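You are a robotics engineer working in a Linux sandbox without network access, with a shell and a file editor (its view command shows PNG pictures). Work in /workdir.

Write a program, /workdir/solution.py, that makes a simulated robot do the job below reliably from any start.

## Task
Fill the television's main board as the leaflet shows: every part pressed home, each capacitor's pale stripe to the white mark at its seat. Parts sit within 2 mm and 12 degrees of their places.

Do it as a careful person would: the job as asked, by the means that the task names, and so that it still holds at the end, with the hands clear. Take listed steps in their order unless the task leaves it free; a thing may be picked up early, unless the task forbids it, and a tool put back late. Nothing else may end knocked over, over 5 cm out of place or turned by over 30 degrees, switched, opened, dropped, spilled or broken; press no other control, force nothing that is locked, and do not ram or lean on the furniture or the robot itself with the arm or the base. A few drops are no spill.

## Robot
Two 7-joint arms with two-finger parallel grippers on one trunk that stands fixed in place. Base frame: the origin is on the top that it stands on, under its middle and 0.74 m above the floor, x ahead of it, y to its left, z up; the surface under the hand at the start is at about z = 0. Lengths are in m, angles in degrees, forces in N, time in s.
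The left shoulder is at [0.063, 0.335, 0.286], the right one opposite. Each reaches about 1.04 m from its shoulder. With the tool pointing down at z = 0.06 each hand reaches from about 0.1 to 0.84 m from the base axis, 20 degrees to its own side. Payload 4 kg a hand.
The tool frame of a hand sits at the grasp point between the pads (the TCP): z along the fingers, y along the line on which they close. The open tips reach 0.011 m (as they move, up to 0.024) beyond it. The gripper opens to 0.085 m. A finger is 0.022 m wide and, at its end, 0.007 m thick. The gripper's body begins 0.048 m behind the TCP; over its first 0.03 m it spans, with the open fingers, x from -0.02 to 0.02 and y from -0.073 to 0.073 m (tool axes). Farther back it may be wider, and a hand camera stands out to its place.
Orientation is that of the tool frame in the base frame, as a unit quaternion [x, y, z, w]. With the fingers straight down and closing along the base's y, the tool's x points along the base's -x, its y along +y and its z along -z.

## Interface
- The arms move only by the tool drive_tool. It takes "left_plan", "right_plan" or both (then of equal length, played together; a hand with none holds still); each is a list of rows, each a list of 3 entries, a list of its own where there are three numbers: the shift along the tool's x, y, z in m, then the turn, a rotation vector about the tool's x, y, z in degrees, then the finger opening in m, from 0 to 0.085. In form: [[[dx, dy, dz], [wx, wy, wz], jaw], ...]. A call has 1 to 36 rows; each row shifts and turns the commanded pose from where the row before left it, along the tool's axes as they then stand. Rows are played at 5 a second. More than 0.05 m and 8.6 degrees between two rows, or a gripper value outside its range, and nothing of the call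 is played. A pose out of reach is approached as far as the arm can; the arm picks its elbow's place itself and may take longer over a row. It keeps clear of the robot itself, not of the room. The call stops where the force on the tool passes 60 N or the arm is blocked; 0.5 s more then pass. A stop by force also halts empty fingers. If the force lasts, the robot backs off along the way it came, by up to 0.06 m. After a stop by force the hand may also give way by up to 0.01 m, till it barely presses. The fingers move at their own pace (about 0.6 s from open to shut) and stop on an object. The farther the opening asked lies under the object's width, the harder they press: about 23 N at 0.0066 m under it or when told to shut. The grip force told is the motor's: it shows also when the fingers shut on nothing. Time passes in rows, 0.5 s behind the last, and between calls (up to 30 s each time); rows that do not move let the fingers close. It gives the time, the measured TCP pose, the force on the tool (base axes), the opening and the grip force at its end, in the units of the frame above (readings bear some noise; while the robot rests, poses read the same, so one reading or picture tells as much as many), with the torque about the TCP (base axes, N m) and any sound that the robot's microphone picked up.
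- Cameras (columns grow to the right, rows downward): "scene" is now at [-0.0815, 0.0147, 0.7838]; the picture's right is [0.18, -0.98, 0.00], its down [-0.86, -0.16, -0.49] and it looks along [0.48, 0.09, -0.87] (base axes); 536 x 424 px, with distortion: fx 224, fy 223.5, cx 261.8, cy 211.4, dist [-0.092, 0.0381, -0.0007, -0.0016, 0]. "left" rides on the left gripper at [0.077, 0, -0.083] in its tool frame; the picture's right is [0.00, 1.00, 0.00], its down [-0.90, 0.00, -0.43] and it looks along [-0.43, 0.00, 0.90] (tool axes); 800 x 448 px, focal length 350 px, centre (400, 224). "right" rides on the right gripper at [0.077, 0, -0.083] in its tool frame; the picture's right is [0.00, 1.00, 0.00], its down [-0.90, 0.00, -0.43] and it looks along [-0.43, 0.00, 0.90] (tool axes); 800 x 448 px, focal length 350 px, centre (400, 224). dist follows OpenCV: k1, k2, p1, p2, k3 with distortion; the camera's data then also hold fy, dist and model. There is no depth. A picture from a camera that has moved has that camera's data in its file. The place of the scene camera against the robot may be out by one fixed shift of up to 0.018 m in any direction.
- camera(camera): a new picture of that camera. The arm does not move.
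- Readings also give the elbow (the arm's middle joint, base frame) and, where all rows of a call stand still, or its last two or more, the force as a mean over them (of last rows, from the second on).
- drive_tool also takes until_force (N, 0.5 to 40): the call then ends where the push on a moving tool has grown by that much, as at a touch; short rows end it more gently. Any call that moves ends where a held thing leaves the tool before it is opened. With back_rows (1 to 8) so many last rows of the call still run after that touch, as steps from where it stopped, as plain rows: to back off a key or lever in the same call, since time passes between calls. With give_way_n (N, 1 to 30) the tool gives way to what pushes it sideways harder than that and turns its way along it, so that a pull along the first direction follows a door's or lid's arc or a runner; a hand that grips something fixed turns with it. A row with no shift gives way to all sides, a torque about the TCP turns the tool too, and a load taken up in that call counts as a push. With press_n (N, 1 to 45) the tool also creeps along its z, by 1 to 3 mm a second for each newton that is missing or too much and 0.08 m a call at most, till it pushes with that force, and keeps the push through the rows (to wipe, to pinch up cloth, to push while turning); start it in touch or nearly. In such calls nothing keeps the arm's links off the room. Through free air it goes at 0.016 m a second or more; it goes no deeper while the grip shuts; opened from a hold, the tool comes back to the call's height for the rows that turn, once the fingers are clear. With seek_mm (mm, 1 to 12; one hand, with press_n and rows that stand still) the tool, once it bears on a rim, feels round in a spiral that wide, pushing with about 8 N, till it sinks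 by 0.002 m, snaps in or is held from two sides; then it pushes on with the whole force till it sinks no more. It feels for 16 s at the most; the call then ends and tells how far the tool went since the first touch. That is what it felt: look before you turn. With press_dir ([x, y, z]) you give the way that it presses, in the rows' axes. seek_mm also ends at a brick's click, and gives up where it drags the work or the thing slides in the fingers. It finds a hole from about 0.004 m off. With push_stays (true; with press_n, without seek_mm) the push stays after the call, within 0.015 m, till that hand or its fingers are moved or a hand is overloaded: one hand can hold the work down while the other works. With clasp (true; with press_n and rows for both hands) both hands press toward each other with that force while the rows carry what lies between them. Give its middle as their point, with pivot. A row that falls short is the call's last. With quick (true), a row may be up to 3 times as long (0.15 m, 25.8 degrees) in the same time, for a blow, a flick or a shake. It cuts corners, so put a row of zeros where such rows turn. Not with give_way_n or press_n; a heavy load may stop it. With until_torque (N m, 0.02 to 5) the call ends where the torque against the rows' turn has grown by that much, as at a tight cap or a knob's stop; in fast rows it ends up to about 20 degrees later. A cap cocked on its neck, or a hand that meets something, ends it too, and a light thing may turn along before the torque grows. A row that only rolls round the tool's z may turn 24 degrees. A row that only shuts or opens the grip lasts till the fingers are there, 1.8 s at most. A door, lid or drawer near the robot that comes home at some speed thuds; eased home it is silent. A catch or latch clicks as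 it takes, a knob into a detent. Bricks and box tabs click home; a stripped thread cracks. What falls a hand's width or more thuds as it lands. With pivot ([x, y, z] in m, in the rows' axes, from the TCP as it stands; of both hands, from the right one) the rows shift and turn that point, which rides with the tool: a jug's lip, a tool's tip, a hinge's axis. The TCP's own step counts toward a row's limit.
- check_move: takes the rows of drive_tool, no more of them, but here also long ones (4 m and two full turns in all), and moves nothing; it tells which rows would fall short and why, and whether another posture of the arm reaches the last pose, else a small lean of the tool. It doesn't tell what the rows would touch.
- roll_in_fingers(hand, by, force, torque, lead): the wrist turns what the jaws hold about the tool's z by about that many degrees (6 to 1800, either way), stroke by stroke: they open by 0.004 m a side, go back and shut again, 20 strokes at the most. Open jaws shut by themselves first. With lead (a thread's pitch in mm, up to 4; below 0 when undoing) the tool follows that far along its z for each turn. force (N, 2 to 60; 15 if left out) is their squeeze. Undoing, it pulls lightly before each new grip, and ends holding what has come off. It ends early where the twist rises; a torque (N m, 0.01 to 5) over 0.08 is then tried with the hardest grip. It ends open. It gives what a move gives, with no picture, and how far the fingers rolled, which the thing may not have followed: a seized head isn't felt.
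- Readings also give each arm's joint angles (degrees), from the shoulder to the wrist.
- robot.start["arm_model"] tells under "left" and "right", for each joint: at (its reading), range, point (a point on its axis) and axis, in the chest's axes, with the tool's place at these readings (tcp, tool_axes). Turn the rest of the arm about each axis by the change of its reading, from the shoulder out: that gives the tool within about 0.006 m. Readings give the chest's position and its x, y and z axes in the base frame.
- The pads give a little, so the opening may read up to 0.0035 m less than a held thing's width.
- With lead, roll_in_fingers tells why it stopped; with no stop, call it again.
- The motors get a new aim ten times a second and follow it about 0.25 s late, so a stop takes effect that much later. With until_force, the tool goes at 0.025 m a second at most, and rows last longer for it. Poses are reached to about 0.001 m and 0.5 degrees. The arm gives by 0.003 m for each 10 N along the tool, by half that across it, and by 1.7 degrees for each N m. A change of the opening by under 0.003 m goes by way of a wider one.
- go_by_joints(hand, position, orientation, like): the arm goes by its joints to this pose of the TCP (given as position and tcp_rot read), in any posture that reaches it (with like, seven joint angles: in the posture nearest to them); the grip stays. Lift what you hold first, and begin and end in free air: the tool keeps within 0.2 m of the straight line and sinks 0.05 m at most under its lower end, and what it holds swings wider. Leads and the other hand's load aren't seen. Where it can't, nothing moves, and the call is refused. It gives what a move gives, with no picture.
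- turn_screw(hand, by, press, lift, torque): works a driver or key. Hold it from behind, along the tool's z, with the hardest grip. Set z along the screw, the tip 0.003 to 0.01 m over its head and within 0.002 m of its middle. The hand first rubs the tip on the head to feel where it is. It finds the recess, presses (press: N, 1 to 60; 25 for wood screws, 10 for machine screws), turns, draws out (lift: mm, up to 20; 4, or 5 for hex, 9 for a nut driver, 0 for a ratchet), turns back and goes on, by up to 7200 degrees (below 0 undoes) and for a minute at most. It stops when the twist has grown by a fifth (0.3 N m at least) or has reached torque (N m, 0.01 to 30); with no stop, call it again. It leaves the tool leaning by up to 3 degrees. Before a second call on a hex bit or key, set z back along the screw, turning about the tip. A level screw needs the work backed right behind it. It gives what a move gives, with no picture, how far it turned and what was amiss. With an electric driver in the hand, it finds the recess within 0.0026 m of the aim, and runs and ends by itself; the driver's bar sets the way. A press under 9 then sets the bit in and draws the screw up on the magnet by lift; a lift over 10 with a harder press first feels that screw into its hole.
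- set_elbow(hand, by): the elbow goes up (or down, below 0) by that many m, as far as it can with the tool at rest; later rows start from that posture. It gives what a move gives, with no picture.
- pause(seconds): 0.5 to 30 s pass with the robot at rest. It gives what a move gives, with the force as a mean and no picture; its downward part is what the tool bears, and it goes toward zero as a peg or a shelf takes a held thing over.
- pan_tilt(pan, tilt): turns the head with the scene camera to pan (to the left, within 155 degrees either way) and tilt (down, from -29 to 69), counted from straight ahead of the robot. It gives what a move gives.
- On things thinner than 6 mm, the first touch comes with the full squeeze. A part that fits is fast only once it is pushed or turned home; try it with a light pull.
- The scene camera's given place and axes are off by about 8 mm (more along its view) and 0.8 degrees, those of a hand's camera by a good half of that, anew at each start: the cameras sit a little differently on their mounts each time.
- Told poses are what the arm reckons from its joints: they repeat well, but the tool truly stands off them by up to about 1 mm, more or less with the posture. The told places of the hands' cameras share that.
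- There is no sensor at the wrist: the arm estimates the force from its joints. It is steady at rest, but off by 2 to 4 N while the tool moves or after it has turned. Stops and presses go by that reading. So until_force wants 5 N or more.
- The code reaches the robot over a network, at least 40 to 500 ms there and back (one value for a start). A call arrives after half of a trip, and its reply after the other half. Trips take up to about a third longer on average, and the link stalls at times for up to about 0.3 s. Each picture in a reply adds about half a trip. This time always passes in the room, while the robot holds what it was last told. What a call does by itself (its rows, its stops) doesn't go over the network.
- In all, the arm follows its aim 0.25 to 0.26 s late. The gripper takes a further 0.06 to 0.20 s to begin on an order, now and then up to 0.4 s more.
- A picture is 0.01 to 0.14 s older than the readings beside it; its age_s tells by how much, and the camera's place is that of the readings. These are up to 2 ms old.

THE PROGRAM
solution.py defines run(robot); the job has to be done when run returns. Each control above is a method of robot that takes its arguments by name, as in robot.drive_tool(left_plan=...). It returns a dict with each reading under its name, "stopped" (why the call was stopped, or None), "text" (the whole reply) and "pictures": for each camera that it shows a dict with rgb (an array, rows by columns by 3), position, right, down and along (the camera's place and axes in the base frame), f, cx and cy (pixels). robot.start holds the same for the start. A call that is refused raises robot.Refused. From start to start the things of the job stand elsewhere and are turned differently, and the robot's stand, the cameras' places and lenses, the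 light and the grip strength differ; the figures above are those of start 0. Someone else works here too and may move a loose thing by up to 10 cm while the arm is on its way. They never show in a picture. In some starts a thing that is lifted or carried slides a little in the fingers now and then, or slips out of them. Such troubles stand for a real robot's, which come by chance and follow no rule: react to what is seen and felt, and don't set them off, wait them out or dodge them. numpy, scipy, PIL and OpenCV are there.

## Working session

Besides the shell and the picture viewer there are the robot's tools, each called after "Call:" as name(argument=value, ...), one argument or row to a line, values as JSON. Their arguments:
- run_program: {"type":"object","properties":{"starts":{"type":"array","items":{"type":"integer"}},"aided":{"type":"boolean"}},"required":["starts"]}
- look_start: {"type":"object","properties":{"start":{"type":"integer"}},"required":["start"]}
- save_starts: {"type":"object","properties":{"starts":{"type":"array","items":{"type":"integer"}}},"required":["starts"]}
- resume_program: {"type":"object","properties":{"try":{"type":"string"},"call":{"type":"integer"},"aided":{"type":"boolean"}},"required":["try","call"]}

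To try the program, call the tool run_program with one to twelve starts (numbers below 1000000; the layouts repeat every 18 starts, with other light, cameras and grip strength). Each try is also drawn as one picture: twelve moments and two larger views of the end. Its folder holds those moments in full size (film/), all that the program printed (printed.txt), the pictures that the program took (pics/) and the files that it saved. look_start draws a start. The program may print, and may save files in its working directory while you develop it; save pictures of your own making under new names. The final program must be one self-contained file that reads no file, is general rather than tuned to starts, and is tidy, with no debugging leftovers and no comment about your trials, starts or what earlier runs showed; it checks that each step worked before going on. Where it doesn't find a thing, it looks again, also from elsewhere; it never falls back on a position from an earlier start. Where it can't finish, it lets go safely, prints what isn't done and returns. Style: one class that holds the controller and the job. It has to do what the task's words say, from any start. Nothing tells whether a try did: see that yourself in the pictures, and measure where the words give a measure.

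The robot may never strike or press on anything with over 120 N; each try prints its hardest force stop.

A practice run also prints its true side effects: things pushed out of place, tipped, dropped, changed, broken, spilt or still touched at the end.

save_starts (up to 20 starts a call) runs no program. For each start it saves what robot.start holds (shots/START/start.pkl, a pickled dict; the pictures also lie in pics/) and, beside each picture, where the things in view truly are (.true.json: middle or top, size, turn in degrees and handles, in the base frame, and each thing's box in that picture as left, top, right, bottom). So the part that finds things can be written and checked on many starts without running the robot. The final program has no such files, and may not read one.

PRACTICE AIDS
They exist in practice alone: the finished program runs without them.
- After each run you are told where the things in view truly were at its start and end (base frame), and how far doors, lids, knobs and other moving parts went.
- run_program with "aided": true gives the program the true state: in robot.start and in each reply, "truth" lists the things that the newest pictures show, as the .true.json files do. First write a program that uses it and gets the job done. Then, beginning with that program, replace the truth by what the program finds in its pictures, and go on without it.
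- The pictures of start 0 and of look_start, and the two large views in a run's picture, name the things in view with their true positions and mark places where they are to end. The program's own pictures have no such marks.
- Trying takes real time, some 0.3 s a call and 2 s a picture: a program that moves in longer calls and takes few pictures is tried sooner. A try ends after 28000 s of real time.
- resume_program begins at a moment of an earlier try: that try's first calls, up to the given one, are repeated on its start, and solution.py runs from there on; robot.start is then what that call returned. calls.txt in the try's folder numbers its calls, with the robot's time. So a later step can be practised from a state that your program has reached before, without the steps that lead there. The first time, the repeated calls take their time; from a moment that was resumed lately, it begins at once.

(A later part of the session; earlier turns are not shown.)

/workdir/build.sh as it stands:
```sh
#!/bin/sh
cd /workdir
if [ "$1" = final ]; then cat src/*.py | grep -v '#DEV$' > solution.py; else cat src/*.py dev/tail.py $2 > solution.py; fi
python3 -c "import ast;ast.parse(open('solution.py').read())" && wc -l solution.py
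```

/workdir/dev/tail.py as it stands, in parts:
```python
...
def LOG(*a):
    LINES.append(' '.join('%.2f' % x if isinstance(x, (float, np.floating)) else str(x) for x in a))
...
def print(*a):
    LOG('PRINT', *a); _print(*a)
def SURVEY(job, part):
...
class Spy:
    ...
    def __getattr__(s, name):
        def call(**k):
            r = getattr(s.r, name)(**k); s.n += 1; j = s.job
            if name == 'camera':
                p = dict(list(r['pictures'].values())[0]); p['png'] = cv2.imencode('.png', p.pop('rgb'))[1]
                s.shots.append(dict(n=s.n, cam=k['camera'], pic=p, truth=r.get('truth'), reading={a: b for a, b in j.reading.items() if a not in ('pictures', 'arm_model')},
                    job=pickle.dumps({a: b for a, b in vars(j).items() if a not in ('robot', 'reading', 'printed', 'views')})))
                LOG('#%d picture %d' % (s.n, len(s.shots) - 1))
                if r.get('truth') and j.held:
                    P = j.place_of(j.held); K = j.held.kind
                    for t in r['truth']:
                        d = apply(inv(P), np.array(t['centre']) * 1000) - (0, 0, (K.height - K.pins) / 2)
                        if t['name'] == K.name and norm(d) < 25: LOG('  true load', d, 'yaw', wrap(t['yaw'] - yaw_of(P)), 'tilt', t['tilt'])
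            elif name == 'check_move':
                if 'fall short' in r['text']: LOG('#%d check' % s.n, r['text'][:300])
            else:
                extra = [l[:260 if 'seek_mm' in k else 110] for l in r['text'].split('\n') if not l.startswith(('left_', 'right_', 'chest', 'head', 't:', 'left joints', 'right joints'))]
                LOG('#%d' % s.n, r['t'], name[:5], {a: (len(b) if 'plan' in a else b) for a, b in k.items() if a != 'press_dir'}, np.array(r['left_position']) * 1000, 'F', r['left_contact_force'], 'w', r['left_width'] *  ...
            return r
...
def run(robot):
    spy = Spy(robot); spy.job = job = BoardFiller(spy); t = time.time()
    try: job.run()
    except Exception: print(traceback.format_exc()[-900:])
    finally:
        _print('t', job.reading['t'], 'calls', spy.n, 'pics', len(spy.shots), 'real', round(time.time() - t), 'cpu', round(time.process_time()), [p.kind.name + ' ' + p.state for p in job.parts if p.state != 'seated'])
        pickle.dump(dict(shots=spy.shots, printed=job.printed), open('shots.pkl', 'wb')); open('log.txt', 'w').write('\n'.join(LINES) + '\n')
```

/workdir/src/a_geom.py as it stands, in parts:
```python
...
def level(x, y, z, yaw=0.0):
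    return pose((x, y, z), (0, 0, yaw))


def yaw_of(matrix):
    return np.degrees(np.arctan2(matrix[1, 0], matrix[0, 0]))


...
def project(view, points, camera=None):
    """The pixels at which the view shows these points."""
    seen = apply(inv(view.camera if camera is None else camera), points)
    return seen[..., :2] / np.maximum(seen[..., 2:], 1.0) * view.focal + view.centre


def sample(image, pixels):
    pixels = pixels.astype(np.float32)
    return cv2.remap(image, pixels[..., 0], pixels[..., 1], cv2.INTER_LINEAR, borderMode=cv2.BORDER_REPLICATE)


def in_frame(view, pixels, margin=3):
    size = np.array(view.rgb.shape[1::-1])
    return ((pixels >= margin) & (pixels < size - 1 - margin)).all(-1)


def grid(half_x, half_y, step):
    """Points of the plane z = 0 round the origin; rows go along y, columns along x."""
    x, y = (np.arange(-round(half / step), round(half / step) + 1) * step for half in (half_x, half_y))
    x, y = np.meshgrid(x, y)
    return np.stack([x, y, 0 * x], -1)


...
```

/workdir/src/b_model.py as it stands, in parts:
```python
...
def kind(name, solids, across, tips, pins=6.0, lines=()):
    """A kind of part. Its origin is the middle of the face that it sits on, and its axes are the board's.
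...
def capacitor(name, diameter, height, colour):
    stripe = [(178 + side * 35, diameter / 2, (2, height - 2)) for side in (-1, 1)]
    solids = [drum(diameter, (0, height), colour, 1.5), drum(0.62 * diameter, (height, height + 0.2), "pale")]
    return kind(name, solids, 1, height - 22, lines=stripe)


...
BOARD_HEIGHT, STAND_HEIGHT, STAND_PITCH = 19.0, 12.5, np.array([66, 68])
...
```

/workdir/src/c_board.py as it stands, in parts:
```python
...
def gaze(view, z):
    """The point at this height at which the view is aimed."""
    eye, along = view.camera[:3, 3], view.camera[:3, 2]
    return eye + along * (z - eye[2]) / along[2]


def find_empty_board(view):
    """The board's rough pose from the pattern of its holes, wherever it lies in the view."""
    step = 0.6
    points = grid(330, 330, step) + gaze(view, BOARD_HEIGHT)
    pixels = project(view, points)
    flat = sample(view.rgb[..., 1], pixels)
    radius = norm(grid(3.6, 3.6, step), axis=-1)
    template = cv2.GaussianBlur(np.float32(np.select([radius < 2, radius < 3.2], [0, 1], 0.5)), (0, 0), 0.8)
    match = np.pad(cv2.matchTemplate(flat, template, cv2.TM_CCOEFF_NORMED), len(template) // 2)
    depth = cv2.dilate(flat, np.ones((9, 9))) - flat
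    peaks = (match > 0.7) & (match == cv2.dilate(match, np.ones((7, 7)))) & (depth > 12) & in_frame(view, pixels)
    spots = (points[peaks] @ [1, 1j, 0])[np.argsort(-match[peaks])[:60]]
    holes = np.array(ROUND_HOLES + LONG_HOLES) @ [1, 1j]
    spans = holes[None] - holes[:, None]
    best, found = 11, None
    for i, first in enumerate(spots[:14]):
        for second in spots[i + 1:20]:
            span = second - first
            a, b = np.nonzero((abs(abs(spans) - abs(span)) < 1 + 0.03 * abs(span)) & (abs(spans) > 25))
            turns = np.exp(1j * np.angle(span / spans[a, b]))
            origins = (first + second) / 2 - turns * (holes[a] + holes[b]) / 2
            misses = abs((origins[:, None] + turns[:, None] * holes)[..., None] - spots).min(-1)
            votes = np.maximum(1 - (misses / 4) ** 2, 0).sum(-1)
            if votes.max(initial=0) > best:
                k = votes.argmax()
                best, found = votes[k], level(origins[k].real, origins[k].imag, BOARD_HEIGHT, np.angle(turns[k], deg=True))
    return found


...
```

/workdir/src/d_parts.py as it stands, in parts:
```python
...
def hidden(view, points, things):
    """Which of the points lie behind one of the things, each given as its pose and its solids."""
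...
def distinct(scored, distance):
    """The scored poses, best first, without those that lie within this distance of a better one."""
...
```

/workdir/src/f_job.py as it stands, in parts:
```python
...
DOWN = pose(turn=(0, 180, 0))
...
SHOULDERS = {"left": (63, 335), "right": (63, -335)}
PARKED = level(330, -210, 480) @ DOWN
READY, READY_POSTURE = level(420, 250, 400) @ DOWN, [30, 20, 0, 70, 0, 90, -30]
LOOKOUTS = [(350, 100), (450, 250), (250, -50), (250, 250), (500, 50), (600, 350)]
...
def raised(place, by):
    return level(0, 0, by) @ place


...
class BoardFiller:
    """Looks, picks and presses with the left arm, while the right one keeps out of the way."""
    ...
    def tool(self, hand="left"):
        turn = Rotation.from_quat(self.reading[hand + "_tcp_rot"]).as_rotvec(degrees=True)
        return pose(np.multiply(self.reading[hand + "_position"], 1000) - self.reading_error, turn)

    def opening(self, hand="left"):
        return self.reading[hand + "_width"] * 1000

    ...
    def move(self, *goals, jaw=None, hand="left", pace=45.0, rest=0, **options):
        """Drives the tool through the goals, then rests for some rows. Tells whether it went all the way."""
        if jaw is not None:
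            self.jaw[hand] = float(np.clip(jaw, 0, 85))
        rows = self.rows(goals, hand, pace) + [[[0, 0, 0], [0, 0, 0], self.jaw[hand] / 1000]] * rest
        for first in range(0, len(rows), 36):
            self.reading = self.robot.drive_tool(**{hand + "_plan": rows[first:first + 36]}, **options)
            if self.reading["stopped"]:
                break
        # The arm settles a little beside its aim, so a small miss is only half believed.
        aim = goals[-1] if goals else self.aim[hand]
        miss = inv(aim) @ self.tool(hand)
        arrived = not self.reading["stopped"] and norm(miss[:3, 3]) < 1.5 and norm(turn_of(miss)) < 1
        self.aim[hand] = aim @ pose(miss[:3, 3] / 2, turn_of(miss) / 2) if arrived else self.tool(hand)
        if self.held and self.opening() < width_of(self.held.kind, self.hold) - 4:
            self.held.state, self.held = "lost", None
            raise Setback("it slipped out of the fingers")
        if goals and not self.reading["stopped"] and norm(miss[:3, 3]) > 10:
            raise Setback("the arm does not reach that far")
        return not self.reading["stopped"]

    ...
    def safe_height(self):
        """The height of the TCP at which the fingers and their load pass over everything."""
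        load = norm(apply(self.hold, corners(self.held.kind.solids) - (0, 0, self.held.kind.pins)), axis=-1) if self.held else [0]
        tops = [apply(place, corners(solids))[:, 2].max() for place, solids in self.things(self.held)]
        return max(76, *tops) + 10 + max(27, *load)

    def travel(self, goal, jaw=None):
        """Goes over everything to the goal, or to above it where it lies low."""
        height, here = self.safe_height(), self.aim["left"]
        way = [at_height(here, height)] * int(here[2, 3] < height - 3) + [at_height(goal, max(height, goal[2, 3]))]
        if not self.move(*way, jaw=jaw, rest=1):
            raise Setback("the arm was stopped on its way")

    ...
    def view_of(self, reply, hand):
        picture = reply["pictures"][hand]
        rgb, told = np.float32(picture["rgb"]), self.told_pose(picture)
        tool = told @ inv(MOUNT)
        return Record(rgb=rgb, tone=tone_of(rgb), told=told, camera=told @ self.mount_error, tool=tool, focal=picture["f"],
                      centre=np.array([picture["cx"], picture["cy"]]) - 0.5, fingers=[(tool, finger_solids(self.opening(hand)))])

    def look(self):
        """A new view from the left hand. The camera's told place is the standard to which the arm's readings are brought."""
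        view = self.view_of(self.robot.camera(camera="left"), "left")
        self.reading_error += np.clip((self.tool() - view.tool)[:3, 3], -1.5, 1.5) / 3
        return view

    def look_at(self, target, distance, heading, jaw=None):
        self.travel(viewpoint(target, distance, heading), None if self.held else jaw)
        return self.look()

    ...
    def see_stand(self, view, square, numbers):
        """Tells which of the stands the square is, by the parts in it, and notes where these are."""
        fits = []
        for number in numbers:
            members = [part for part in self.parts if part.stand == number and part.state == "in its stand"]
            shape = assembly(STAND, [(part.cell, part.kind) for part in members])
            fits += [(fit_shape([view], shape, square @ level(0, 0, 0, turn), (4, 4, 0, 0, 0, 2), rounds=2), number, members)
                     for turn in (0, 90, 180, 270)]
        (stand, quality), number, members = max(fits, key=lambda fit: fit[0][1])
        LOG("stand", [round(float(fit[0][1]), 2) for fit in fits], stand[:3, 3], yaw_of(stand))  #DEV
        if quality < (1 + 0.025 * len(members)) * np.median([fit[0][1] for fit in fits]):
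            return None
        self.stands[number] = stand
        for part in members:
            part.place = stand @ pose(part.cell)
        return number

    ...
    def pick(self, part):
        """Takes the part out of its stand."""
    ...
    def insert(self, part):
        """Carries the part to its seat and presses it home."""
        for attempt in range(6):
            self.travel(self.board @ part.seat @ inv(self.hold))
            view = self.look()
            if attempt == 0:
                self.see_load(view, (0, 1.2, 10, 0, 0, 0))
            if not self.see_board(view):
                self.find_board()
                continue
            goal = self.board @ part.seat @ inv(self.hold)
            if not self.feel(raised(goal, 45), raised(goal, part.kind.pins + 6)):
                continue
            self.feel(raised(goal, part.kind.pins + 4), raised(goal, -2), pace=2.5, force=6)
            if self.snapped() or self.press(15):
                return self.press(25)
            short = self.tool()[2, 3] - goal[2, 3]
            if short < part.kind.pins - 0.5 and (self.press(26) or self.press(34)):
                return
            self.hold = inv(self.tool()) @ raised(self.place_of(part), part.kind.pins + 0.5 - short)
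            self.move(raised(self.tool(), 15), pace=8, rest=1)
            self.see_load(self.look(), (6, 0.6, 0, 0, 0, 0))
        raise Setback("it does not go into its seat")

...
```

View /workdir/tmp/a.png

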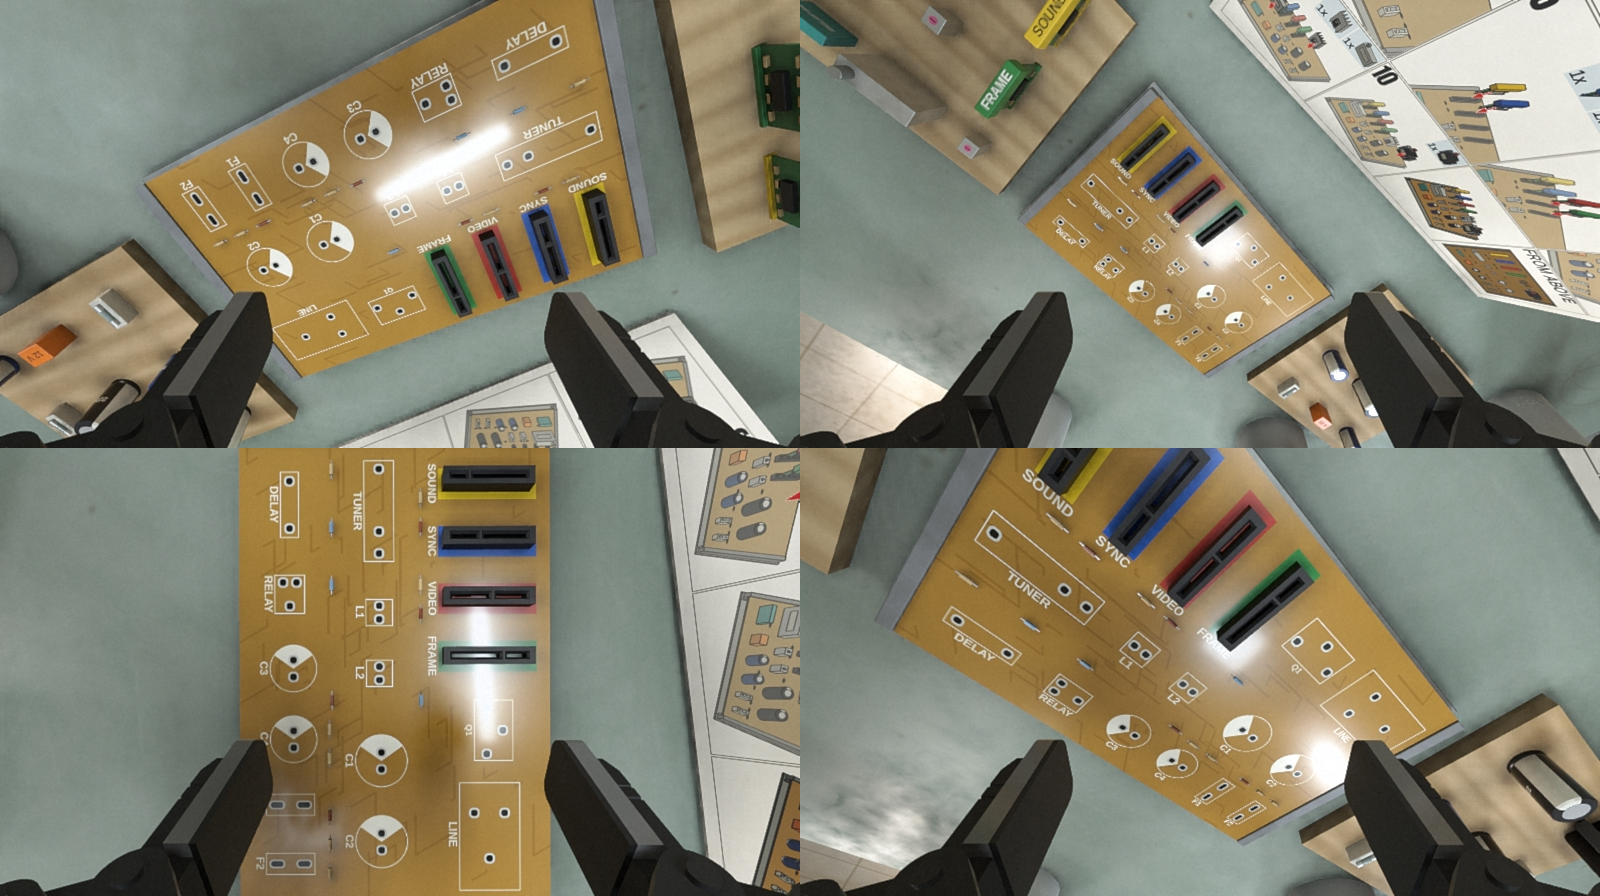

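```bash
cd /workdir && cat > dev/stats.py <<'E'
import re,sys,glob,numpy as np,collections
np.set_printoptions(precision=2,suppress=True,linewidth=200)
def vec(s): return np.array([float(x) for x in re.findall(r'-?\d+\.?\d*',s)])
ALL=collections.defaultdict(list)
for f in sorted(sum([glob.glob(f'/workdir/runs/{a}*/log.txt') for a in sys.argv[1:]],[])):
    cur=None;name=None
    for l in open(f):
        if l.startswith('see '): name=l[4:l.index('[')].strip(); seen=l
        if l.startswith('load') and cur is None: cur=dict(name=name,run=f.split('/')[3],press=[],loads=[],true=tl); ALL[name].append(cur)
        if l.startswith('see '): cur=None; tl=[]
        if l.startswith('  true load'): tl.append(vec(l))
        if cur:
            if l.startswith('load'): cur['loads'].append(vec(l))
            if l.startswith('press'): cur['press'].append(np.r_[vec(l)[0],vec(l)[-3:]])
for n,L in ALL.items():
    ok=[c for c in L if c['press'] and len(c['press'])<=2]
    print(n,len(L),'easy',len(ok),'press',np.mean([c['press'][-1][1:] for c in ok],0),np.std([c['press'][-1][1:] for c in ok],0),'loadz %.2f %.2f q %.2f %.2f'%(np.mean([c['loads'][0][2] for c in L]),np.std([c['loads'][0][2] for c in L]),np.mean([c['loads'][0][-1] for c in L]),np.min([c['loads'][0][-1] for c in L])), 'true',*( (np.median([c['true'][1][:4] for c in L if len(c['true'])>1],0),) if len(L[0]['true'])>1 else ()))
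    for c in L:
        t=c['true']
        if len(c['press'])>2 or (len(t)>1 and (abs(t[1]-t[0])[:3].max()>1.6 or t[1][4]>2)): print('     ',c['run'],len(c['press']),*[p for p in c['press'][:3]],'load',c['loads'][0][[2,6]],'true',*t[:2])
E
python3 dev/stats.py 010
```

```text
fuse carrier 18 easy 18 press [ 0.09  0.35 -3.6 ] [0.31 0.45 2.45] loadz -3.65 2.50 q 0.44 0.38 true [0.1  0.24 0.64 0.12]
      010_start16 2 [15.    0.73 -0.26 -5.59] [25.    0.59 -0.25 -5.79] load [-5.67  0.39] true [-0.42  0.18  0.38 -0.23  3.  ] [-0.75 -0.19  0.18  0.24  3.  ]
coil can 18 easy 18 press [-0.14  0.55 -0.95] [0.2  0.49 1.93] loadz -0.09 0.30 q 0.63 0.57 true [-0.64  0.53 -0.01 -0.07]
relay 9 easy 9 press [-0.38  0.19 -0.04] [0.37 0.11 0.93] loadz -0.23 0.50 q 0.63 0.58 true [0.56 0.07 0.14 0.1 ]
delay line 9 easy 9 press [-0.01  0.25 -0.35] [0.32 0.28 0.71] loadz -0.54 0.36 q 0.64 0.58 true [-0.41  0.33 -0.1   0.1 ]
      010_start16 2 [15.    0.76  0.37 -0.23] [25.    0.79  0.43 -0.33] load [-0.33  0.66] true [-1.9  -1.42  0.09 -0.05  0.  ] [-1.69  0.19  0.94  0.1   0.  ]
short capacitor 18 easy 17 press [-0.02  0.11 -1.35] [0.33 0.18 2.4 ] loadz 0.08 0.26 q 0.63 0.57 true [ 0.65  0.77 -0.18 -0.79]
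yellow signal card 9 easy 9 press [-0.16  0.73 -1.07] [0.29 0.61 1.61] loadz -0.47 0.34 q 0.60 0.58 true [-0.18  0.28  0.3  -0.06]
blue signal card 9 easy 9 press [-0.31  0.77 -0.65] [0.12 0.42 0.79] loadz -0.46 0.39 q 0.60 0.56 true [-0.29 -0.01  0.01 -0.06]
red signal card 8 easy 8 press [-0.08  0.61 -0.38] [0.17 0.28 0.37] loadz -0.49 0.33 q 0.58 0.55 true [-0.59  0.1   0.07 -0.2 ]
green signal card 5 easy 5 press [-0.11  0.7  -0.43] [0.23 0.35 0.55] loadz -0.49 0.60 q 0.51 0.48 true [-0.83 -0.11  0.44 -0.12]
tall capacitor 16 easy 15 press [ 0.29  0.34 -1.04] [0.39 0.18 1.69] loadz -0.04 0.53 q 0.64 0.54 true [ 0.81  0.58 -0.4  -1.52]
      010_start1 10 [15.    0.88  0.89  6.51] [15.   -0.77  0.57  5.29] [26.   -0.13  0.7  -3.71] load [0.58 0.54] true [-0.06  0.77 -0.49 -2.29  0.  ] [  0.79   1.07  -0.45 -11.16   0.  ]
heat sink 6 easy 4 press [-0.12  1.09 -2.19] [0.18 0.91 3.07] loadz -0.10 1.51 q 0.44 0.23 true
      010_start12 9 [15.    0.18  0.88  4.57] [26.    0.17  1.2   4.47] [34.    0.17  1.69  4.27] load [-2.5   0.23] true
      010_start4 15 [15.    0.1   0.86  9.75] [15.    0.02  1.2   6.24] [15.   -0.01  0.83 12.09] load [2.67 0.23] true
tuner can 4 easy 4 press [-0.52  0.23 -0.87] [0.18 0.24 1.75] loadz 0.20 0.13 q 0.57 0.55 true [-0.04  0.22 -0.24  0.01]
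line transformer 5 easy 5 press [-1.03  0.38  0.24] [0.43 0.25 0.19] loadz -0.00 0.45 q 0.60 0.56 true
```

```bash
cd /workdir && for s in 10 12 1 4; do grep -B1 -E "^see (green|red|tuner|heat)" runs/010_start$s/log.txt | grep -v "^--" | paste - - | grep picture | sed "s/^/$s /" | cut -c1-130; done | awk '!seen[$1 $6]++'; grep -h "^stand" runs/010_start10/log.txt | tail -8;  grep -B1 -E "^load.* 0.23" runs/010_start{4,12}/log.txt | cut -c1-120
```

```text
10 #202 picture 57	see red signal card [ 0.   -0.31  0.  ] [0.   0.   0.31] 0.74
10 #226 picture 64	see green signal card [ 0.59 -0.04  0.  ] [ 0.    0.   -1.41] 0.14
10 #304 picture 84	see tuner can [1.25 1.68 0.  ] [ 0.    0.   -1.09] 0.14
12 #220 picture 63	see red signal card [ 0.31 -1.09  0.  ] [0.   0.   0.16] 0.74
12 #244 picture 70	see green signal card [0.12 0.51 0.  ] [0.   0.   2.19] 0.12
12 #298 picture 87	see heat sink [-2.38  0.74  0.  ] [0.   0.   0.59] 0.61
1 #184 picture 53	see red signal card [-0.04 -1.95  0.  ] [0.   0.   1.37] 0.12
1 #199 picture 59	see green signal card [ 1.8  -1.37  0.  ] [ 0.    0.   -0.23] 0.13
4 #228 picture 66	see red signal card [-0.39 -0.94 -0.  ] [0.   0.   0.08] 0.12
4 #252 picture 73	see green signal card [-0.   -0.47 -0.  ] [0.   0.   1.87] 0.14
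4 #295 picture 88	see heat sink [-0.35  1.41 -0.  ] [0.   0.   1.25] 0.55
stand [0.41, 0.48, 0.47, 0.39] [  96.58 -136.29   12.7 ] 134.81
stand [0.49, 0.5, 0.71, 0.52] [  96.21 -136.     12.7 ] -135.13
stand [0.49, 0.51, 0.71, 0.52] [  96.56 -135.91   12.7 ] -135.13
stand [0.54, 0.52, 0.72, 0.54] [  96.69 -136.03   12.7 ] -135.13
stand [0.54, 0.52, 0.72, 0.54] [  96.39 -136.05   12.7 ] -135.13
stand [0.41, 0.48, 0.4, 0.39] [  96.79 -136.23   12.7 ] 135.13
stand [0.41, 0.48, 0.4, 0.39] [  96.74 -136.01   12.7 ] 135.13
stand [0.41, 0.48, 0.41, 0.39] [  96.75 -136.12   12.7 ] 134.88
runs/010_start4/log.txt-#300 picture 90
runs/010_start4/log.txt:load [ 0.   -0.48  2.67] [ 0. -0.  0.] 0.23
--
runs/010_start4/log.txt-#305 picture 91
runs/010_start4/log.txt:load [-0.7  0.2 -0. ] [ 0. -0.  0.] 0.23
--
runs/010_start4/log.txt-#319 picture 95
runs/010_start4/log.txt:load [-0.6  -0.02  0.  ] [ 0.  0. -0.] 0.23
--
runs/010_start4/log.txt-#333 picture 99
runs/010_start4/log.txt:load [-0.6   0.06 -0.  ] [0. 0. 0.] 0.23
--
runs/010_start4/log.txt-#340 picture 101
runs/010_start4/log.txt:load [0.4  0.04 0.  ] [ 0. -0. -0.] 0.23
--
runs/010_start4/log.txt-#347 picture 103
runs/010_start4/log.txt:load [ 0.05 -0.01  0.  ] [ 0. -0.  0.] 0.23
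--
runs/010_start4/log.txt-#375 picture 111
runs/010_start4/log.txt:load [-1.7  -0.07 -0.  ] [ 0. -0.  0.] 0.23
--
runs/010_start4/log.txt-#382 picture 113
runs/010_start4/log.txt:load [-0.2   0.08  0.  ] [-0. -0.  0.] 0.23
--
runs/010_start12/log.txt-#303 picture 89
runs/010_start12/log.txt:load [ 0.   -0.01 -2.5 ] [-0.  0. -0.] 0.23
--
runs/010_start12/log.txt-#311 picture 90
runs/010_start12/log.txt:load [ 0.   -0.   -0.83] [ 0.  0. -0.] 0.23
--
runs/010_start12/log.txt-#319 picture 91
runs/010_start12/log.txt:load [ 0.    0.   -1.17] [-0. -0.  0.] 0.23
```

```bash
cd /workdir && grep -n -B8 -A3 "yaw -11.16" runs/010_start1/log.txt | head -14 | cut -c1-200; python3 - <<'E'
p='src/c_board.py';s=open(p).read()
s=s.replace('''            a, b = np.nonzero((abs(abs(spans) - abs(span)) < 1 + 0.03 * abs(span)) & (abs(spans) > 25))
            turns = np.exp(1j * np.angle(span / spans[a, b]))
''','''            a, b = np.nonzero((abs(abs(spans) - abs(span)) < 0.1 * abs(span)) & (abs(spans) > 40))
            turns = span / spans[a, b]
''')
s=s.replace('''                k = votes.argmax()
                best, found = votes[k], level(origins[k].real, origins[k].imag, BOARD_HEIGHT, np.angle(turns[k], deg=True))
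''','''                k, eye = votes.argmax(), view.camera[:3, 3]
                origin = eye + ((origins[k].real, origins[k].imag, BOARD_HEIGHT) - eye) / abs(turns[k])
                best, found = votes[k], level(*origin, np.angle(turns[k], deg=True))
''')
open(p,'w').write(s)
p='src/f_job.py';s=open(p).read()
s=s.replace("PARKED = level(330, -210, 480) @ DOWN","PARKED = level(270, -290, 440) @ DOWN")
s=s.replace("level(420, 250, 400) @ DOWN, [30, 20, 0, 70, 0, 90, -30]","level(520, 200, 380, 180) @ DOWN, [16, 23, 0, 64, 0, 93, -16]")
s=s.replace('''if goals and not self.reading["stopped"] and norm(miss[:3, 3]) > 10:''','''if "out of reach" in self.reading["text"] and not arrived:''')
s=s.replace("self.move(raised(self.tool(), 15), pace=8, rest=1)","self.move(raised(self.tool(), 30), pace=10, rest=1)")
s=s.replace('''                     for turn in (0, 90, 180, 270)]
        (stand, quality), number, members = max(fits, key=lambda fit: fit[0][1])
''','''                     for turn in (0, 90, 180, 270)]
        (stand, quality), number, members = max(fits, key=lambda fit: fit[0][1])
''')
open(p,'w').write(s)
E
cat > src/e_plan.py <<'E'


def changes(before, after, things):
    """The spots, most striking first, at which two views from one place differ; those behind the things count less."""
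    points = grid(480, 480, 1.5) + gaze(after, 20)
    first, second = (sample(view.tone, project(view, points)) for view in (before, after))
    shown = in_frame(after, project(after, points), 6) & ~hidden(after, points, after.fingers)
    change = np.minimum(norm(second - first - np.median((second - first)[shown], 0), axis=-1), 0.4) * shown
    change = cv2.erode(change * np.where(hidden(before, points, things), 0.3, 1), np.ones((2, 2)))
    change = cv2.GaussianBlur(change, (0, 0), 5)
    peaks = (change == cv2.dilate(change, np.ones((9, 9)))) & (change > 0.03)
    return [spot[:3, 3] for spot in distinct(zip(change[peaks], map(pose, points[peaks])), 30)]
E
cat > dev/exp_drop.py <<'E'

def drop_install(self, part):
    k = self.parts.index(part) if False else [p is part for p in self.parts].index(True)
    if not hasattr(self, 'rng'):
        self.rng = np.random.default_rng(int(abs(self.robot.start['left_position'][0]) * 1e4) + int(self.robot.start['pictures']['left']['rgb'].sum()) % 1000); self.phase = self.rng.integers(3)
    if (k + self.phase) % 3: return INSTALL(self, part)
    before = self.look_at(self.board[:3, 3], 440, yaw_of(self.board) - 90, jaw=0); n0 = len(self.robot.shots) - 1
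    self.pick(part)
    goal = self.board @ part.seat @ inv(self.hold); h = self.safe_height()
    if self.rng.random() < 0.5:
        self.travel(goal); self.move(raised(goal, self.rng.uniform(15, 70)))
    else:
        f = self.rng.uniform(0, 1); t = self.tool(); t[:3, 3] += f * (goal - t)[:3, 3]; self.travel(t)
    self.held, part.state = None, 'lost'
    self.move(level(*self.rng.normal(0, 6, 2), 0) @ self.tool(), jaw=self.opening() + 20, pace=2.5); self.move(rest=5)
    self.travel(before.tool, jaw=0); after = self.look(); n1 = len(self.robot.shots) - 1
    spots = changes(before, after, [(part.place, part.kind.solids)])
    LOG('DROP', k, n0, n1, *spots[:4])
    for hd in (-180, -90, 0, 75):
        try: self.look_at(spots[0], 220, yaw_of(self.board) + hd, jaw=85)
        except Setback as e: print(e)
INSTALL, BoardFiller.install = BoardFiller.install, drop_install
E
./build.sh dev dev/exp_drop.py; cat shots/0/pics/000_scene.true.json | head -c 900
```

```text
313-#214 picture 65
314-see tall capacitor [-0.78 -2.07  0.  ] [0.   0.   1.95] 0.60
315-#215 372.50 drive {'left_plan': 13, 'until_force': 8} [186.  -84.3  56. ] F [-2.1, 0.1, 1.1] w 40.50 0.20 q [  87   37   20  108  -21   37 -102]
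316-#216 373.80 drive {'left_plan': 1} [185.9 -84.4  55.7] F [-2.5, 0.0, 1.4] w 24.90 21.00 q [  87   37   20  108  -21   37 -102]
317-#217 picture 66
318-  true load [-0.06  0.77 -0.49] yaw -2.29 tilt 0
319-#218 376.80 drive {'left_plan': 9} [299.1 123.7 137.8] F [-1.0, -0.9, 0.8] w 24.30 20.60 q [ 63  16  28 125 -12  40 -74]
320-#219 picture 67
321:  true load [ 0.79  1.07 -0.45] yaw -11.16 tilt 0
322-load [0.   0.03 0.58] [0. 0. 0.] 0.54
323-board [338.77 158.09] -131.95 11532 0.80
324-#220 381.20 drive {'left_plan': 14, 'until_force': 8} [299.7 125.   73.7] F [-1.1, 0.1, -0.8] w 24.30 20.80 q [ 58  26  23 130 -22  27 -64]
920 solution.py
{"time_s": 0.0, "things": [{"name": "main board", "centre": [0.344, 0.172, 0.015], "size": [0.294, 0.192, 0.03], "yaw": -140.0, "tilt": 0, "foot_top_z": [0.0, 0.03], "box": [208, 173, 282, 249]}, {"name": "fuse carrier", "centre": [0.175, 0.012, 0.018], "size": [0.011, 0.027, 0.023], "yaw": -130.0, "tilt": 0, "foot_top_z": [0.007, 0.03], "box": [272, 250, 280, 258]}, {"name": "fuse carrier", "centre": [0.142, -0.133, 0.018], "size": [0.011, 0.027, 0.023], "yaw": -130.0, "tilt": 0, "foot_top_z": [0.007, 0.03], "box": [312, 267, 320, 274]}, {"name": "coil can", "centre": [0.484, 0.328, 0.021], "size": [0.014, 0.014, 0.028], "yaw": -133.0, "tilt": 0, "foot_top_z": [0.007, 0.035]}, {"name": "coil can", "centre": [0.578, 0.33, 0.021], "size": [0.014, 0.014, 0.028], "yaw": -133.0, "tilt": 0, "foot_top_z": [0.007, 0.035]}, {"name": "relay", "centre": [0.133, -0.038, 0.021], "size": [0.021, 0.01
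```

```bash
cd /workdir && sed -i 's/(178 + side \* 35/(179.5 + side * 35/' src/b_model.py && sed -i "s/^    LOG('PRINT', \*a); _print(\*a)/    LOG('PRINT', *a); sum(l.startswith('PRINT') for l in LINES) < 9 and _print(*a)/; s/except Exception: print(/except Exception: _print(/" dev/tail.py && ./build.sh dev dev/exp_drop.py
```

```text
920 solution.py
```

Call:
run_program(
  starts=[6,13,14,15,17,28,30],
  aided=true,
)

```text
start 6: the program ran to its end; ended at 505 s after 311 calls; force stops 0; side effects: none; picture: runs/011_start6/film.png
truly, at the start (base frame, m): main board middle [0.317, 0.119, 0.015], turned -139.0 degrees; fuse carrier middle [0.131, -0.008, 0.018], turned -136.0 degrees; fuse carrier middle [0.085, -0.149, 0.018], turned -136.0 degrees; coil can middle [0.439, 0.302, 0.021], turned -135.0 degrees; coil can middle [0.534, 0.301, 0.021], turned -135.0 degrees; relay middle [0.084, -0.054, 0.021], turned -136.0 degrees; delay line middle [0.532, 0.395, 0.024], turned -135.0 degrees; short capacitor middle [0.179, -0.057, 0.025], turned -136.0 degrees; short capacitor middle [0.037, -0.101, 0.025], turned -136.0 degrees; yellow signal card middle [0.535, 0.206, 0.031], turned -135.0 degrees; blue signal card middle [0.581, 0.347, 0.031], turned -135.0 degrees; red signal card middle [0.582, 0.252, 0.031], turned -135.0 degrees; green signal card middle [0.487, 0.254, 0.031], turned -135.0 degrees; tall capacitor middle [0.132, -0.103, 0.03], turned -136.0 degrees; tall capacitor middle [0.227, -0.105, 0.03], turned -136.0 degrees; tuner can middle [0.486, 0.349, 0.035], turned -135.0 degrees
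truly, at the end (base frame, m): main board middle [0.317, 0.119, 0.015], turned -139.0 degrees; fuse carrier middle [0.218, 0.115, 0.025], turned -139.0 degrees; fuse carrier middle [0.137, -0.013, 0.019], turned 121.0 degrees; coil can middle [0.312, 0.126, 0.028], turned -139.0 degrees; coil can middle [0.339, 0.15, 0.028], turned -139.0 degrees; relay middle [0.183, 0.028, 0.011], turned 68.0 degrees; delay line middle [0.352, 0.232, 0.031], turned -139.0 degrees; short capacitor middle [0.28, 0.167, 0.032], turned -139.0 degrees; short capacitor middle [0.249, 0.138, 0.038], turned -139.0 degrees; yellow signal card middle [0.438, 0.152, 0.048], turned -139.0 degrees; blue signal card middle [0.412, 0.13, 0.048], turned -139.0 degrees; red signal card middle [0.453, 0.157, 0.046], turned -139.0 degrees; green signal card middle [0.361, 0.085, 0.048], turned -139.0 degrees; tall capacitor middle [0.273, 0.091, 0.037], turned -139.0 degrees; tall capacitor middle [0.236, 0.059, 0.044], turned -139.0 degrees; tuner can middle [0.384, 0.189, 0.042], turned -139.0 degrees
t 505.2 calls 311 pics 98 real 496 cpu 21 ['fuse carrier lost', 'relay lost', 'short capacitor lost', 'red signal card lost', 'tall capacitor lost', 'line transformer lost']

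start 13: the program ran to its end; ended at 502 s after 304 calls; force stops 0; side effects: none; picture: runs/011_start13/film.png
truly, at the start (base frame, m): main board middle [0.316, 0.021, 0.015], turned -134.0 degrees; fuse carrier middle [0.094, -0.043, 0.018], turned -135.0 degrees; fuse carrier middle [0.049, -0.185, 0.018], turned -135.0 degrees; coil can middle [0.421, 0.248, 0.021], turned -137.0 degrees; coil can middle [0.515, 0.243, 0.021], turned -137.0 degrees; relay middle [0.047, -0.09, 0.021], turned -135.0 degrees; delay line middle [0.517, 0.338, 0.024], turned -137.0 degrees; short capacitor middle [0.142, -0.091, 0.025], turned -135.0 degrees; short capacitor middle [0.001, -0.136, 0.025], turned -135.0 degrees; yellow signal card middle [0.514, 0.149, 0.031], turned -137.0 degrees; blue signal card middle [0.564, 0.288, 0.031], turned -137.0 degrees; red signal card middle [0.562, 0.194, 0.031], turned -137.0 degrees; green signal card middle [0.467, 0.198, 0.031], turned -137.0 degrees; tall capacitor middle [0.095, -0.138, 0.03], turned -135.0 degrees; tall capacitor middle [0.19, -0.139, 0.03], turned -135.0 degrees; tuner can middle [0.469, 0.293, 0.035], turned -137.0 degrees
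truly, at the end (base frame, m): main board middle [0.316, 0.021, 0.015], turned -134.0 degrees; fuse carrier middle [0.218, 0.008, 0.025], turned -134.0 degrees; fuse carrier middle [0.193, -0.017, 0.025], turned -134.0 degrees; coil can middle [0.31, 0.027, 0.028], turned -134.0 degrees; coil can middle [0.487, 0.243, 0.02], turned -136.0 degrees; relay middle [0.305, 0.098, 0.028], turned -134.0 degrees; delay line middle [0.288, 0.183, 0.005], turned -132.0 degrees; short capacitor middle [0.275, 0.065, 0.032], turned -134.0 degrees; short capacitor middle [0.246, 0.035, 0.032], turned -134.0 degrees; yellow signal card middle [0.434, 0.062, 0.055], turned -134.0 degrees; blue signal card middle [0.41, 0.039, 0.048], turned -134.0 degrees; red signal card middle [0.386, 0.014, 0.048], turned -134.0 degrees; green signal card middle [0.342, -0.029, 0.029], turned 46.0 degrees; tall capacitor middle [0.274, -0.011, 0.037], turned -134.0 degrees; tall capacitor middle [0.24, -0.045, 0.037], turned -134.0 degrees; tuner can middle [0.377, 0.096, 0.042], turned -134.0 degrees
t 501.6 calls 304 pics 94 real 529 cpu 21 ['coil can lost', 'delay line lost', 'yellow signal card lost', 'green signal card lost', 'heat sink lost']

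start 14: the program ran to its end; ended at 582 s after 309 calls; force stops 0; side effects: none; picture: runs/011_start14/film.png
truly, at the start (base frame, m): main board middle [0.343, 0.168, 0.015], turned -139.0 degrees; fuse carrier middle [0.168, 0.021, 0.018], turned -134.0 degrees; fuse carrier middle [0.127, -0.121, 0.018], turned -134.0 degrees; coil can middle [0.483, 0.326, 0.021], turned -136.0 degrees; coil can middle [0.578, 0.323, 0.021], turned -136.0 degrees; relay middle [0.123, -0.027, 0.021], turned -134.0 degrees; delay line middle [0.579, 0.418, 0.024], turned -136.0 degrees; short capacitor middle [0.218, -0.026, 0.025], turned -134.0 degrees; short capacitor middle [0.077, -0.074, 0.025], turned -134.0 degrees; yellow signal card middle [0.578, 0.228, 0.031], turned -136.0 degrees; blue signal card middle [0.626, 0.369, 0.031], turned -136.0 degrees; red signal card middle [0.625, 0.274, 0.031], turned -136.0 degrees; green signal card middle [0.531, 0.277, 0.031], turned -136.0 degrees; tall capacitor middle [0.172, -0.074, 0.03], turned -134.0 degrees; tall capacitor middle [0.267, -0.073, 0.03], turned -134.0 degrees; tuner can middle [0.531, 0.372, 0.035], turned -136.0 degrees
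truly, at the end (base frame, m): main board middle [0.343, 0.168, 0.015], turned -139.0 degrees; fuse carrier middle [0.243, 0.163, 0.025], turned -139.0 degrees; fuse carrier middle [0.217, 0.138, 0.032], turned -139.0 degrees; coil can middle [0.337, 0.174, 0.028], turned -139.0 degrees; coil can middle [0.364, 0.198, 0.028], turned -139.0 degrees; relay middle [0.337, 0.245, 0.035], turned -139.0 degrees; delay line middle [0.377, 0.28, 0.031], turned -139.0 degrees; short capacitor middle [0.305, 0.214, 0.032], turned -139.0 degrees; short capacitor middle [0.299, 0.178, 0.031], turned -138.0 degrees; yellow signal card middle [0.463, 0.201, 0.048], turned -139.0 degrees; blue signal card middle [0.437, 0.178, 0.048], turned -139.0 degrees; red signal card middle [0.411, 0.156, 0.056], turned -139.0 degrees; green signal card middle [0.386, 0.133, 0.048], turned -139.0 degrees; tall capacitor middle [0.298, 0.139, 0.037], turned -139.0 degrees; tall capacitor middle [0.27, 0.091, 0.033], turned -150.0 degrees; tuner can middle [0.409, 0.237, 0.042], turned -139.0 degrees
t 581.5 calls 309 pics 98 real 571 cpu 21 ['fuse carrier lost', 'relay lost', 'short capacitor lost', 'red signal card lost', 'tall capacitor lost', 'line transformer lost']

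start 15: the program ran to its end; ended at 494 s after 310 calls; force stops 0; side effects: none; picture: runs/011_start15/film.png
truly, at the start (base frame, m): main board middle [0.329, 0.101, 0.015], turned -137.0 degrees; fuse carrier middle [0.14, -0.011, 0.018], turned -137.0 degrees; fuse carrier middle [0.089, -0.151, 0.018], turned -137.0 degrees; coil can middle [0.443, 0.281, 0.021], turned -136.0 degrees; coil can middle [0.538, 0.277, 0.021], turned -136.0 degrees; relay middle [0.091, -0.056, 0.021], turned -137.0 degrees; delay line middle [0.539, 0.372, 0.024], turned -136.0 degrees; short capacitor middle [0.186, -0.061, 0.025], turned -137.0 degrees; short capacitor middle [0.043, -0.101, 0.025], turned -137.0 degrees; yellow signal card middle [0.537, 0.183, 0.031], turned -136.0 degrees; blue signal card middle [0.586, 0.323, 0.031], turned -136.0 degrees; red signal card middle [0.585, 0.228, 0.031], turned -136.0 degrees; green signal card middle [0.49, 0.232, 0.031], turned -136.0 degrees; tall capacitor middle [0.138, -0.106, 0.03], turned -137.0 degrees; tall capacitor middle [0.232, -0.111, 0.03], turned -137.0 degrees; tuner can middle [0.491, 0.327, 0.035], turned -136.0 degrees
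truly, at the end (base frame, m): main board middle [0.329, 0.101, 0.015], turned -137.0 degrees; fuse carrier middle [0.23, 0.094, 0.025], turned -137.0 degrees; fuse carrier middle [0.204, 0.07, 0.031], turned -137.0 degrees; coil can middle [0.323, 0.108, 0.028], turned -137.0 degrees; coil can middle [0.349, 0.132, 0.028], turned -137.0 degrees; relay middle [0.121, -0.024, 0.027], turned -144.0 degrees; delay line middle [0.36, 0.215, 0.031], turned -137.0 degrees; short capacitor middle [0.29, 0.147, 0.032], turned -137.0 degrees; short capacitor middle [0.17, 0.03, 0.019], turned -132.0 degrees; yellow signal card middle [0.448, 0.137, 0.048], turned -137.0 degrees; blue signal card middle [0.423, 0.114, 0.048], turned -137.0 degrees; green signal card middle [0.373, 0.07, 0.049], turned -137.0 degrees; tall capacitor middle [0.285, 0.072, 0.037], turned -137.0 degrees; tall capacitor middle [0.276, 0.019, 0.033], turned -139.0 degrees; tuner can middle [0.393, 0.173, 0.042], turned -137.0 degrees; heat sink middle [0.342, 0.036, 0.04], turned -137.0 degrees
t 494.3 calls 310 pics 98 real 515 cpu 21 ['fuse carrier lost', 'relay lost', 'short capacitor lost', 'red signal card lost', 'tall capacitor lost', 'line transformer lost']

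start 17: the program ran to its end; ended at 508 s after 319 calls; force stops 0; side effects: none; picture: runs/011_start17/film.png
truly, at the start (base frame, m): main board middle [0.394, 0.092, 0.015], turned -136.0 degrees; fuse carrier middle [0.157, 0.018, 0.018], turned -131.0 degrees; fuse carrier middle [0.121, -0.126, 0.018], turned -131.0 degrees; coil can middle [0.469, 0.301, 0.021], turned -134.0 degrees; coil can middle [0.564, 0.302, 0.021], turned -134.0 degrees; relay middle [0.113, -0.031, 0.021], turned -131.0 degrees; delay line middle [0.561, 0.396, 0.024], turned -134.0 degrees; short capacitor middle [0.208, -0.027, 0.025], turned -131.0 degrees; short capacitor middle [0.07, -0.081, 0.025], turned -131.0 degrees; yellow signal card middle [0.567, 0.207, 0.031], turned -134.0 degrees; blue signal card middle [0.61, 0.349, 0.031], turned -134.0 degrees; red signal card middle [0.613, 0.254, 0.031], turned -134.0 degrees; green signal card middle [0.518, 0.254, 0.031], turned -134.0 degrees; tall capacitor middle [0.165, -0.076, 0.03], turned -131.0 degrees; tall capacitor middle [0.259, -0.072, 0.03], turned -131.0 degrees; tuner can middle [0.515, 0.349, 0.035], turned -134.0 degrees
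truly, at the end (base frame, m): main board middle [0.394, 0.092, 0.015], turned -136.0 degrees; fuse carrier middle [0.296, 0.081, 0.032], turned -136.0 degrees; fuse carrier middle [0.27, 0.057, 0.025], turned -136.0 degrees; coil can middle [0.389, 0.099, 0.035], turned -136.0 degrees; coil can middle [0.414, 0.124, 0.028], turned -136.0 degrees; relay middle [0.385, 0.169, 0.028], turned -136.0 degrees; delay line middle [0.423, 0.206, 0.031], turned -136.0 degrees; short capacitor middle [0.354, 0.136, 0.038], turned -136.0 degrees; short capacitor middle [0.325, 0.107, 0.032], turned -136.0 degrees; yellow signal card middle [0.513, 0.131, 0.048], turned -136.0 degrees; blue signal card middle [0.451, 0.234, 0.027], turned -136.0 degrees; red signal card middle [0.464, 0.084, 0.048], turned -136.0 degrees; green signal card middle [0.439, 0.06, 0.048], turned -136.0 degrees; tall capacitor middle [0.35, 0.06, 0.043], turned -136.0 degrees; tall capacitor middle [0.317, 0.028, 0.037], turned -136.0 degrees; tuner can middle [0.469, 0.152, 0.043], turned -136.0 degrees
t 507.7 calls 319 pics 100 real 560 cpu 22 ['fuse carrier lost', 'coil can lost', 'short capacitor lost', 'blue signal card lost', 'tall capacitor lost', 'tuner can lost']

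start 28: the program ran to its end; ended at 484 s after 279 calls; force stops 0; side effects: none; picture: runs/011_start28/film.png
truly, at the start (base frame, m): main board middle [0.303, 0.057, 0.015], turned -139.0 degrees; fuse carrier middle [0.094, -0.043, 0.018], turned -135.0 degrees; fuse carrier middle [0.049, -0.185, 0.018], turned -135.0 degrees; coil can middle [0.411, 0.26, 0.021], turned -139.0 degrees; coil can middle [0.505, 0.252, 0.021], turned -139.0 degrees; relay middle [0.047, -0.09, 0.021], turned -135.0 degrees; delay line middle [0.511, 0.346, 0.024], turned -139.0 degrees; short capacitor middle [0.142, -0.091, 0.025], turned -135.0 degrees; short capacitor middle [0.001, -0.136, 0.025], turned -135.0 degrees; yellow signal card middle [0.5, 0.157, 0.031], turned -139.0 degrees; blue signal card middle [0.555, 0.295, 0.031], turned -139.0 degrees; red signal card middle [0.55, 0.2, 0.031], turned -139.0 degrees; green signal card middle [0.455, 0.209, 0.031], turned -139.0 degrees; tall capacitor middle [0.095, -0.138, 0.03], turned -135.0 degrees; tall capacitor middle [0.19, -0.139, 0.03], turned -135.0 degrees; tuner can middle [0.461, 0.303, 0.035], turned -139.0 degrees
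truly, at the end (base frame, m): main board middle [0.303, 0.057, 0.015], turned -139.0 degrees; fuse carrier middle [0.203, 0.052, 0.031], turned -139.0 degrees; fuse carrier middle [0.177, 0.028, 0.025], turned -139.0 degrees; coil can middle [0.354, 0.132, 0.027], turned -142.0 degrees; coil can middle [0.324, 0.087, 0.028], turned -139.0 degrees; relay middle [0.047, -0.089, 0.021], turned -135.0 degrees; delay line middle [0.337, 0.169, 0.031], turned -139.0 degrees; short capacitor middle [0.418, 0.006, 0.011], turned -28.0 degrees; short capacitor middle [0.234, 0.076, 0.032], turned -139.0 degrees; yellow signal card middle [0.423, 0.09, 0.048], turned -139.0 degrees; blue signal card middle [0.502, 0.199, 0.018], turned -163.0 degrees; red signal card middle [0.372, 0.045, 0.048], turned -139.0 degrees; green signal card middle [0.449, 0.205, 0.031], turned -139.0 degrees; tall capacitor middle [0.258, 0.028, 0.043], turned -139.0 degrees; tall capacitor middle [0.222, -0.004, 0.037], turned -139.0 degrees; tuner can middle [0.46, 0.304, 0.035], turned -139.0 degrees
relay: it is out of the arm's reach
relay: it is out of the arm's reach
relay: it is out of the arm's reach
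green signal card: the fingers met something on their way down
green signal card: it is not where it stood
green signal card: it is not where it stood
heat sink: it is out of the arm's reach
heat sink: it is out of the arm's reach
Traceback (most recent call last):
  File "solution.py", line 894, in run
    try: job.run()
         ~~~~~~~^^
  File "solution.py", line 850, in run
    self.install(part)
    ~~~~~~~~~~~~^^^^^^
  File "solution.py", line 906, in drop_install
    self.pick(part)
    ~~~~~~~~~^^^^^^
  File "solution.py", line 775, in pick
    raise Setback("it is not where it stood")
<run_path>.Setback: it is not where it stood

t 482.8 calls 279 pics 82 real 456 cpu 19 ['fuse carrier lost', 'coil can lost', 'relay in its stand', 'short capacitor lost', 'blue signal card lost', 'green signal card in its stand', 'tall capacitor lost', 'heat sink in its stand', 'tuner can in its stand', 'line transformer in its stand']

start 30: the program ran to its end; ended at 494 s after 321 calls; force stops 0; side effects: mb video is still touched; picture: runs/011_start30/film.png
truly, at the start (base frame, m): main board middle [0.392, 0.098, 0.015], turned -133.0 degrees; fuse carrier middle [0.17, 0.022, 0.018], turned -135.0 degrees; fuse carrier middle [0.123, -0.119, 0.018], turned -135.0 degrees; coil can middle [0.486, 0.323, 0.021], turned -138.0 degrees; coil can middle [0.58, 0.317, 0.021], turned -138.0 degrees; relay middle [0.123, -0.024, 0.021], turned -135.0 degrees; delay line middle [0.584, 0.411, 0.024], turned -138.0 degrees; short capacitor middle [0.217, -0.026, 0.025], turned -135.0 degrees; short capacitor middle [0.076, -0.071, 0.025], turned -135.0 degrees; yellow signal card middle [0.577, 0.222, 0.031], turned -138.0 degrees; blue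 signal card middle [0.63, 0.361, 0.031], turned -138.0 degrees; red signal card middle [0.626, 0.266, 0.031], turned -138.0 degrees; green signal card middle [0.531, 0.273, 0.031], turned -138.0 degrees; tall capacitor middle [0.17, -0.073, 0.03], turned -135.0 degrees; tall capacitor middle [0.265, -0.075, 0.03], turned -135.0 degrees; tuner can middle [0.535, 0.367, 0.035], turned -138.0 degrees
truly, at the end (base frame, m): main board middle [0.392, 0.098, 0.015], turned -133.0 degrees; fuse carrier middle [0.172, 0.035, 0.019], turned 137.0 degrees; fuse carrier middle [0.27, 0.056, 0.025], turned -133.0 degrees; coil can middle [0.371, 0.116, 0.027], turned -127.0 degrees; coil can middle [0.41, 0.13, 0.028], turned -133.0 degrees; relay middle [0.378, 0.174, 0.028], turned -133.0 degrees; delay line middle [0.414, 0.213, 0.031], turned -133.0 degrees; short capacitor middle [0.313, 0.06, 0.031], turned -136.0 degrees; short capacitor middle [0.075, -0.071, 0.025], turned -135.0 degrees; yellow signal card middle [0.508, 0.143, 0.048], turned -133.0 degrees; blue signal card middle [0.474, 0.091, 0.031], turned 56.0 degrees; red signal card middle [0.463, 0.093, 0.08], turned -132.0 degrees; green signal card middle [0.529, 0.272, 0.031], turned -138.0 degrees; tall capacitor middle [0.17, -0.073, 0.03], turned -135.0 degrees; tall capacitor middle [0.265, -0.075, 0.03], turned -135.0 degrees; tuner can middle [0.533, 0.367, 0.035], turned -138.0 degrees
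short capacitor: it is out of the arm's reach
short capacitor: it is out of the arm's reach
short capacitor: it is out of the arm's reach
red signal card: it does not go into its seat
red signal card: it does not go into its seat
red signal card: it does not go into its seat
Traceback (most recent call last):
  File "solution.py", line 894, in run
    try: job.run()
         ~~~~~~~^^
  File "solution.py", line 850, in run
    self.install(part)
    ~~~~~~~~~~~~^^^^^^
  File "solution.py", line 904, in drop_install
    if (k + self.phase) % 3: return INSTALL(self, part)
                                    ~~~~~~~^^^^^^^^^^^^
  File "solution.py", line 842, in install
    raise Setback("stuck")
<run_path>.Setback: stuck

t 493.6 calls 321 pics 95 real 559 cpu 21 ['fuse carrier lost', 'coil can lost', 'short capacitor lost', 'short capacitor in its stand', 'blue signal card lost', 'red signal card in the hand', 'green signal card in its stand', 'tall capacitor in its stand', 'tall capacitor in its stand', 'heat sink in its stand', 'tuner can in its stand', 'line transformer in its stand']
```

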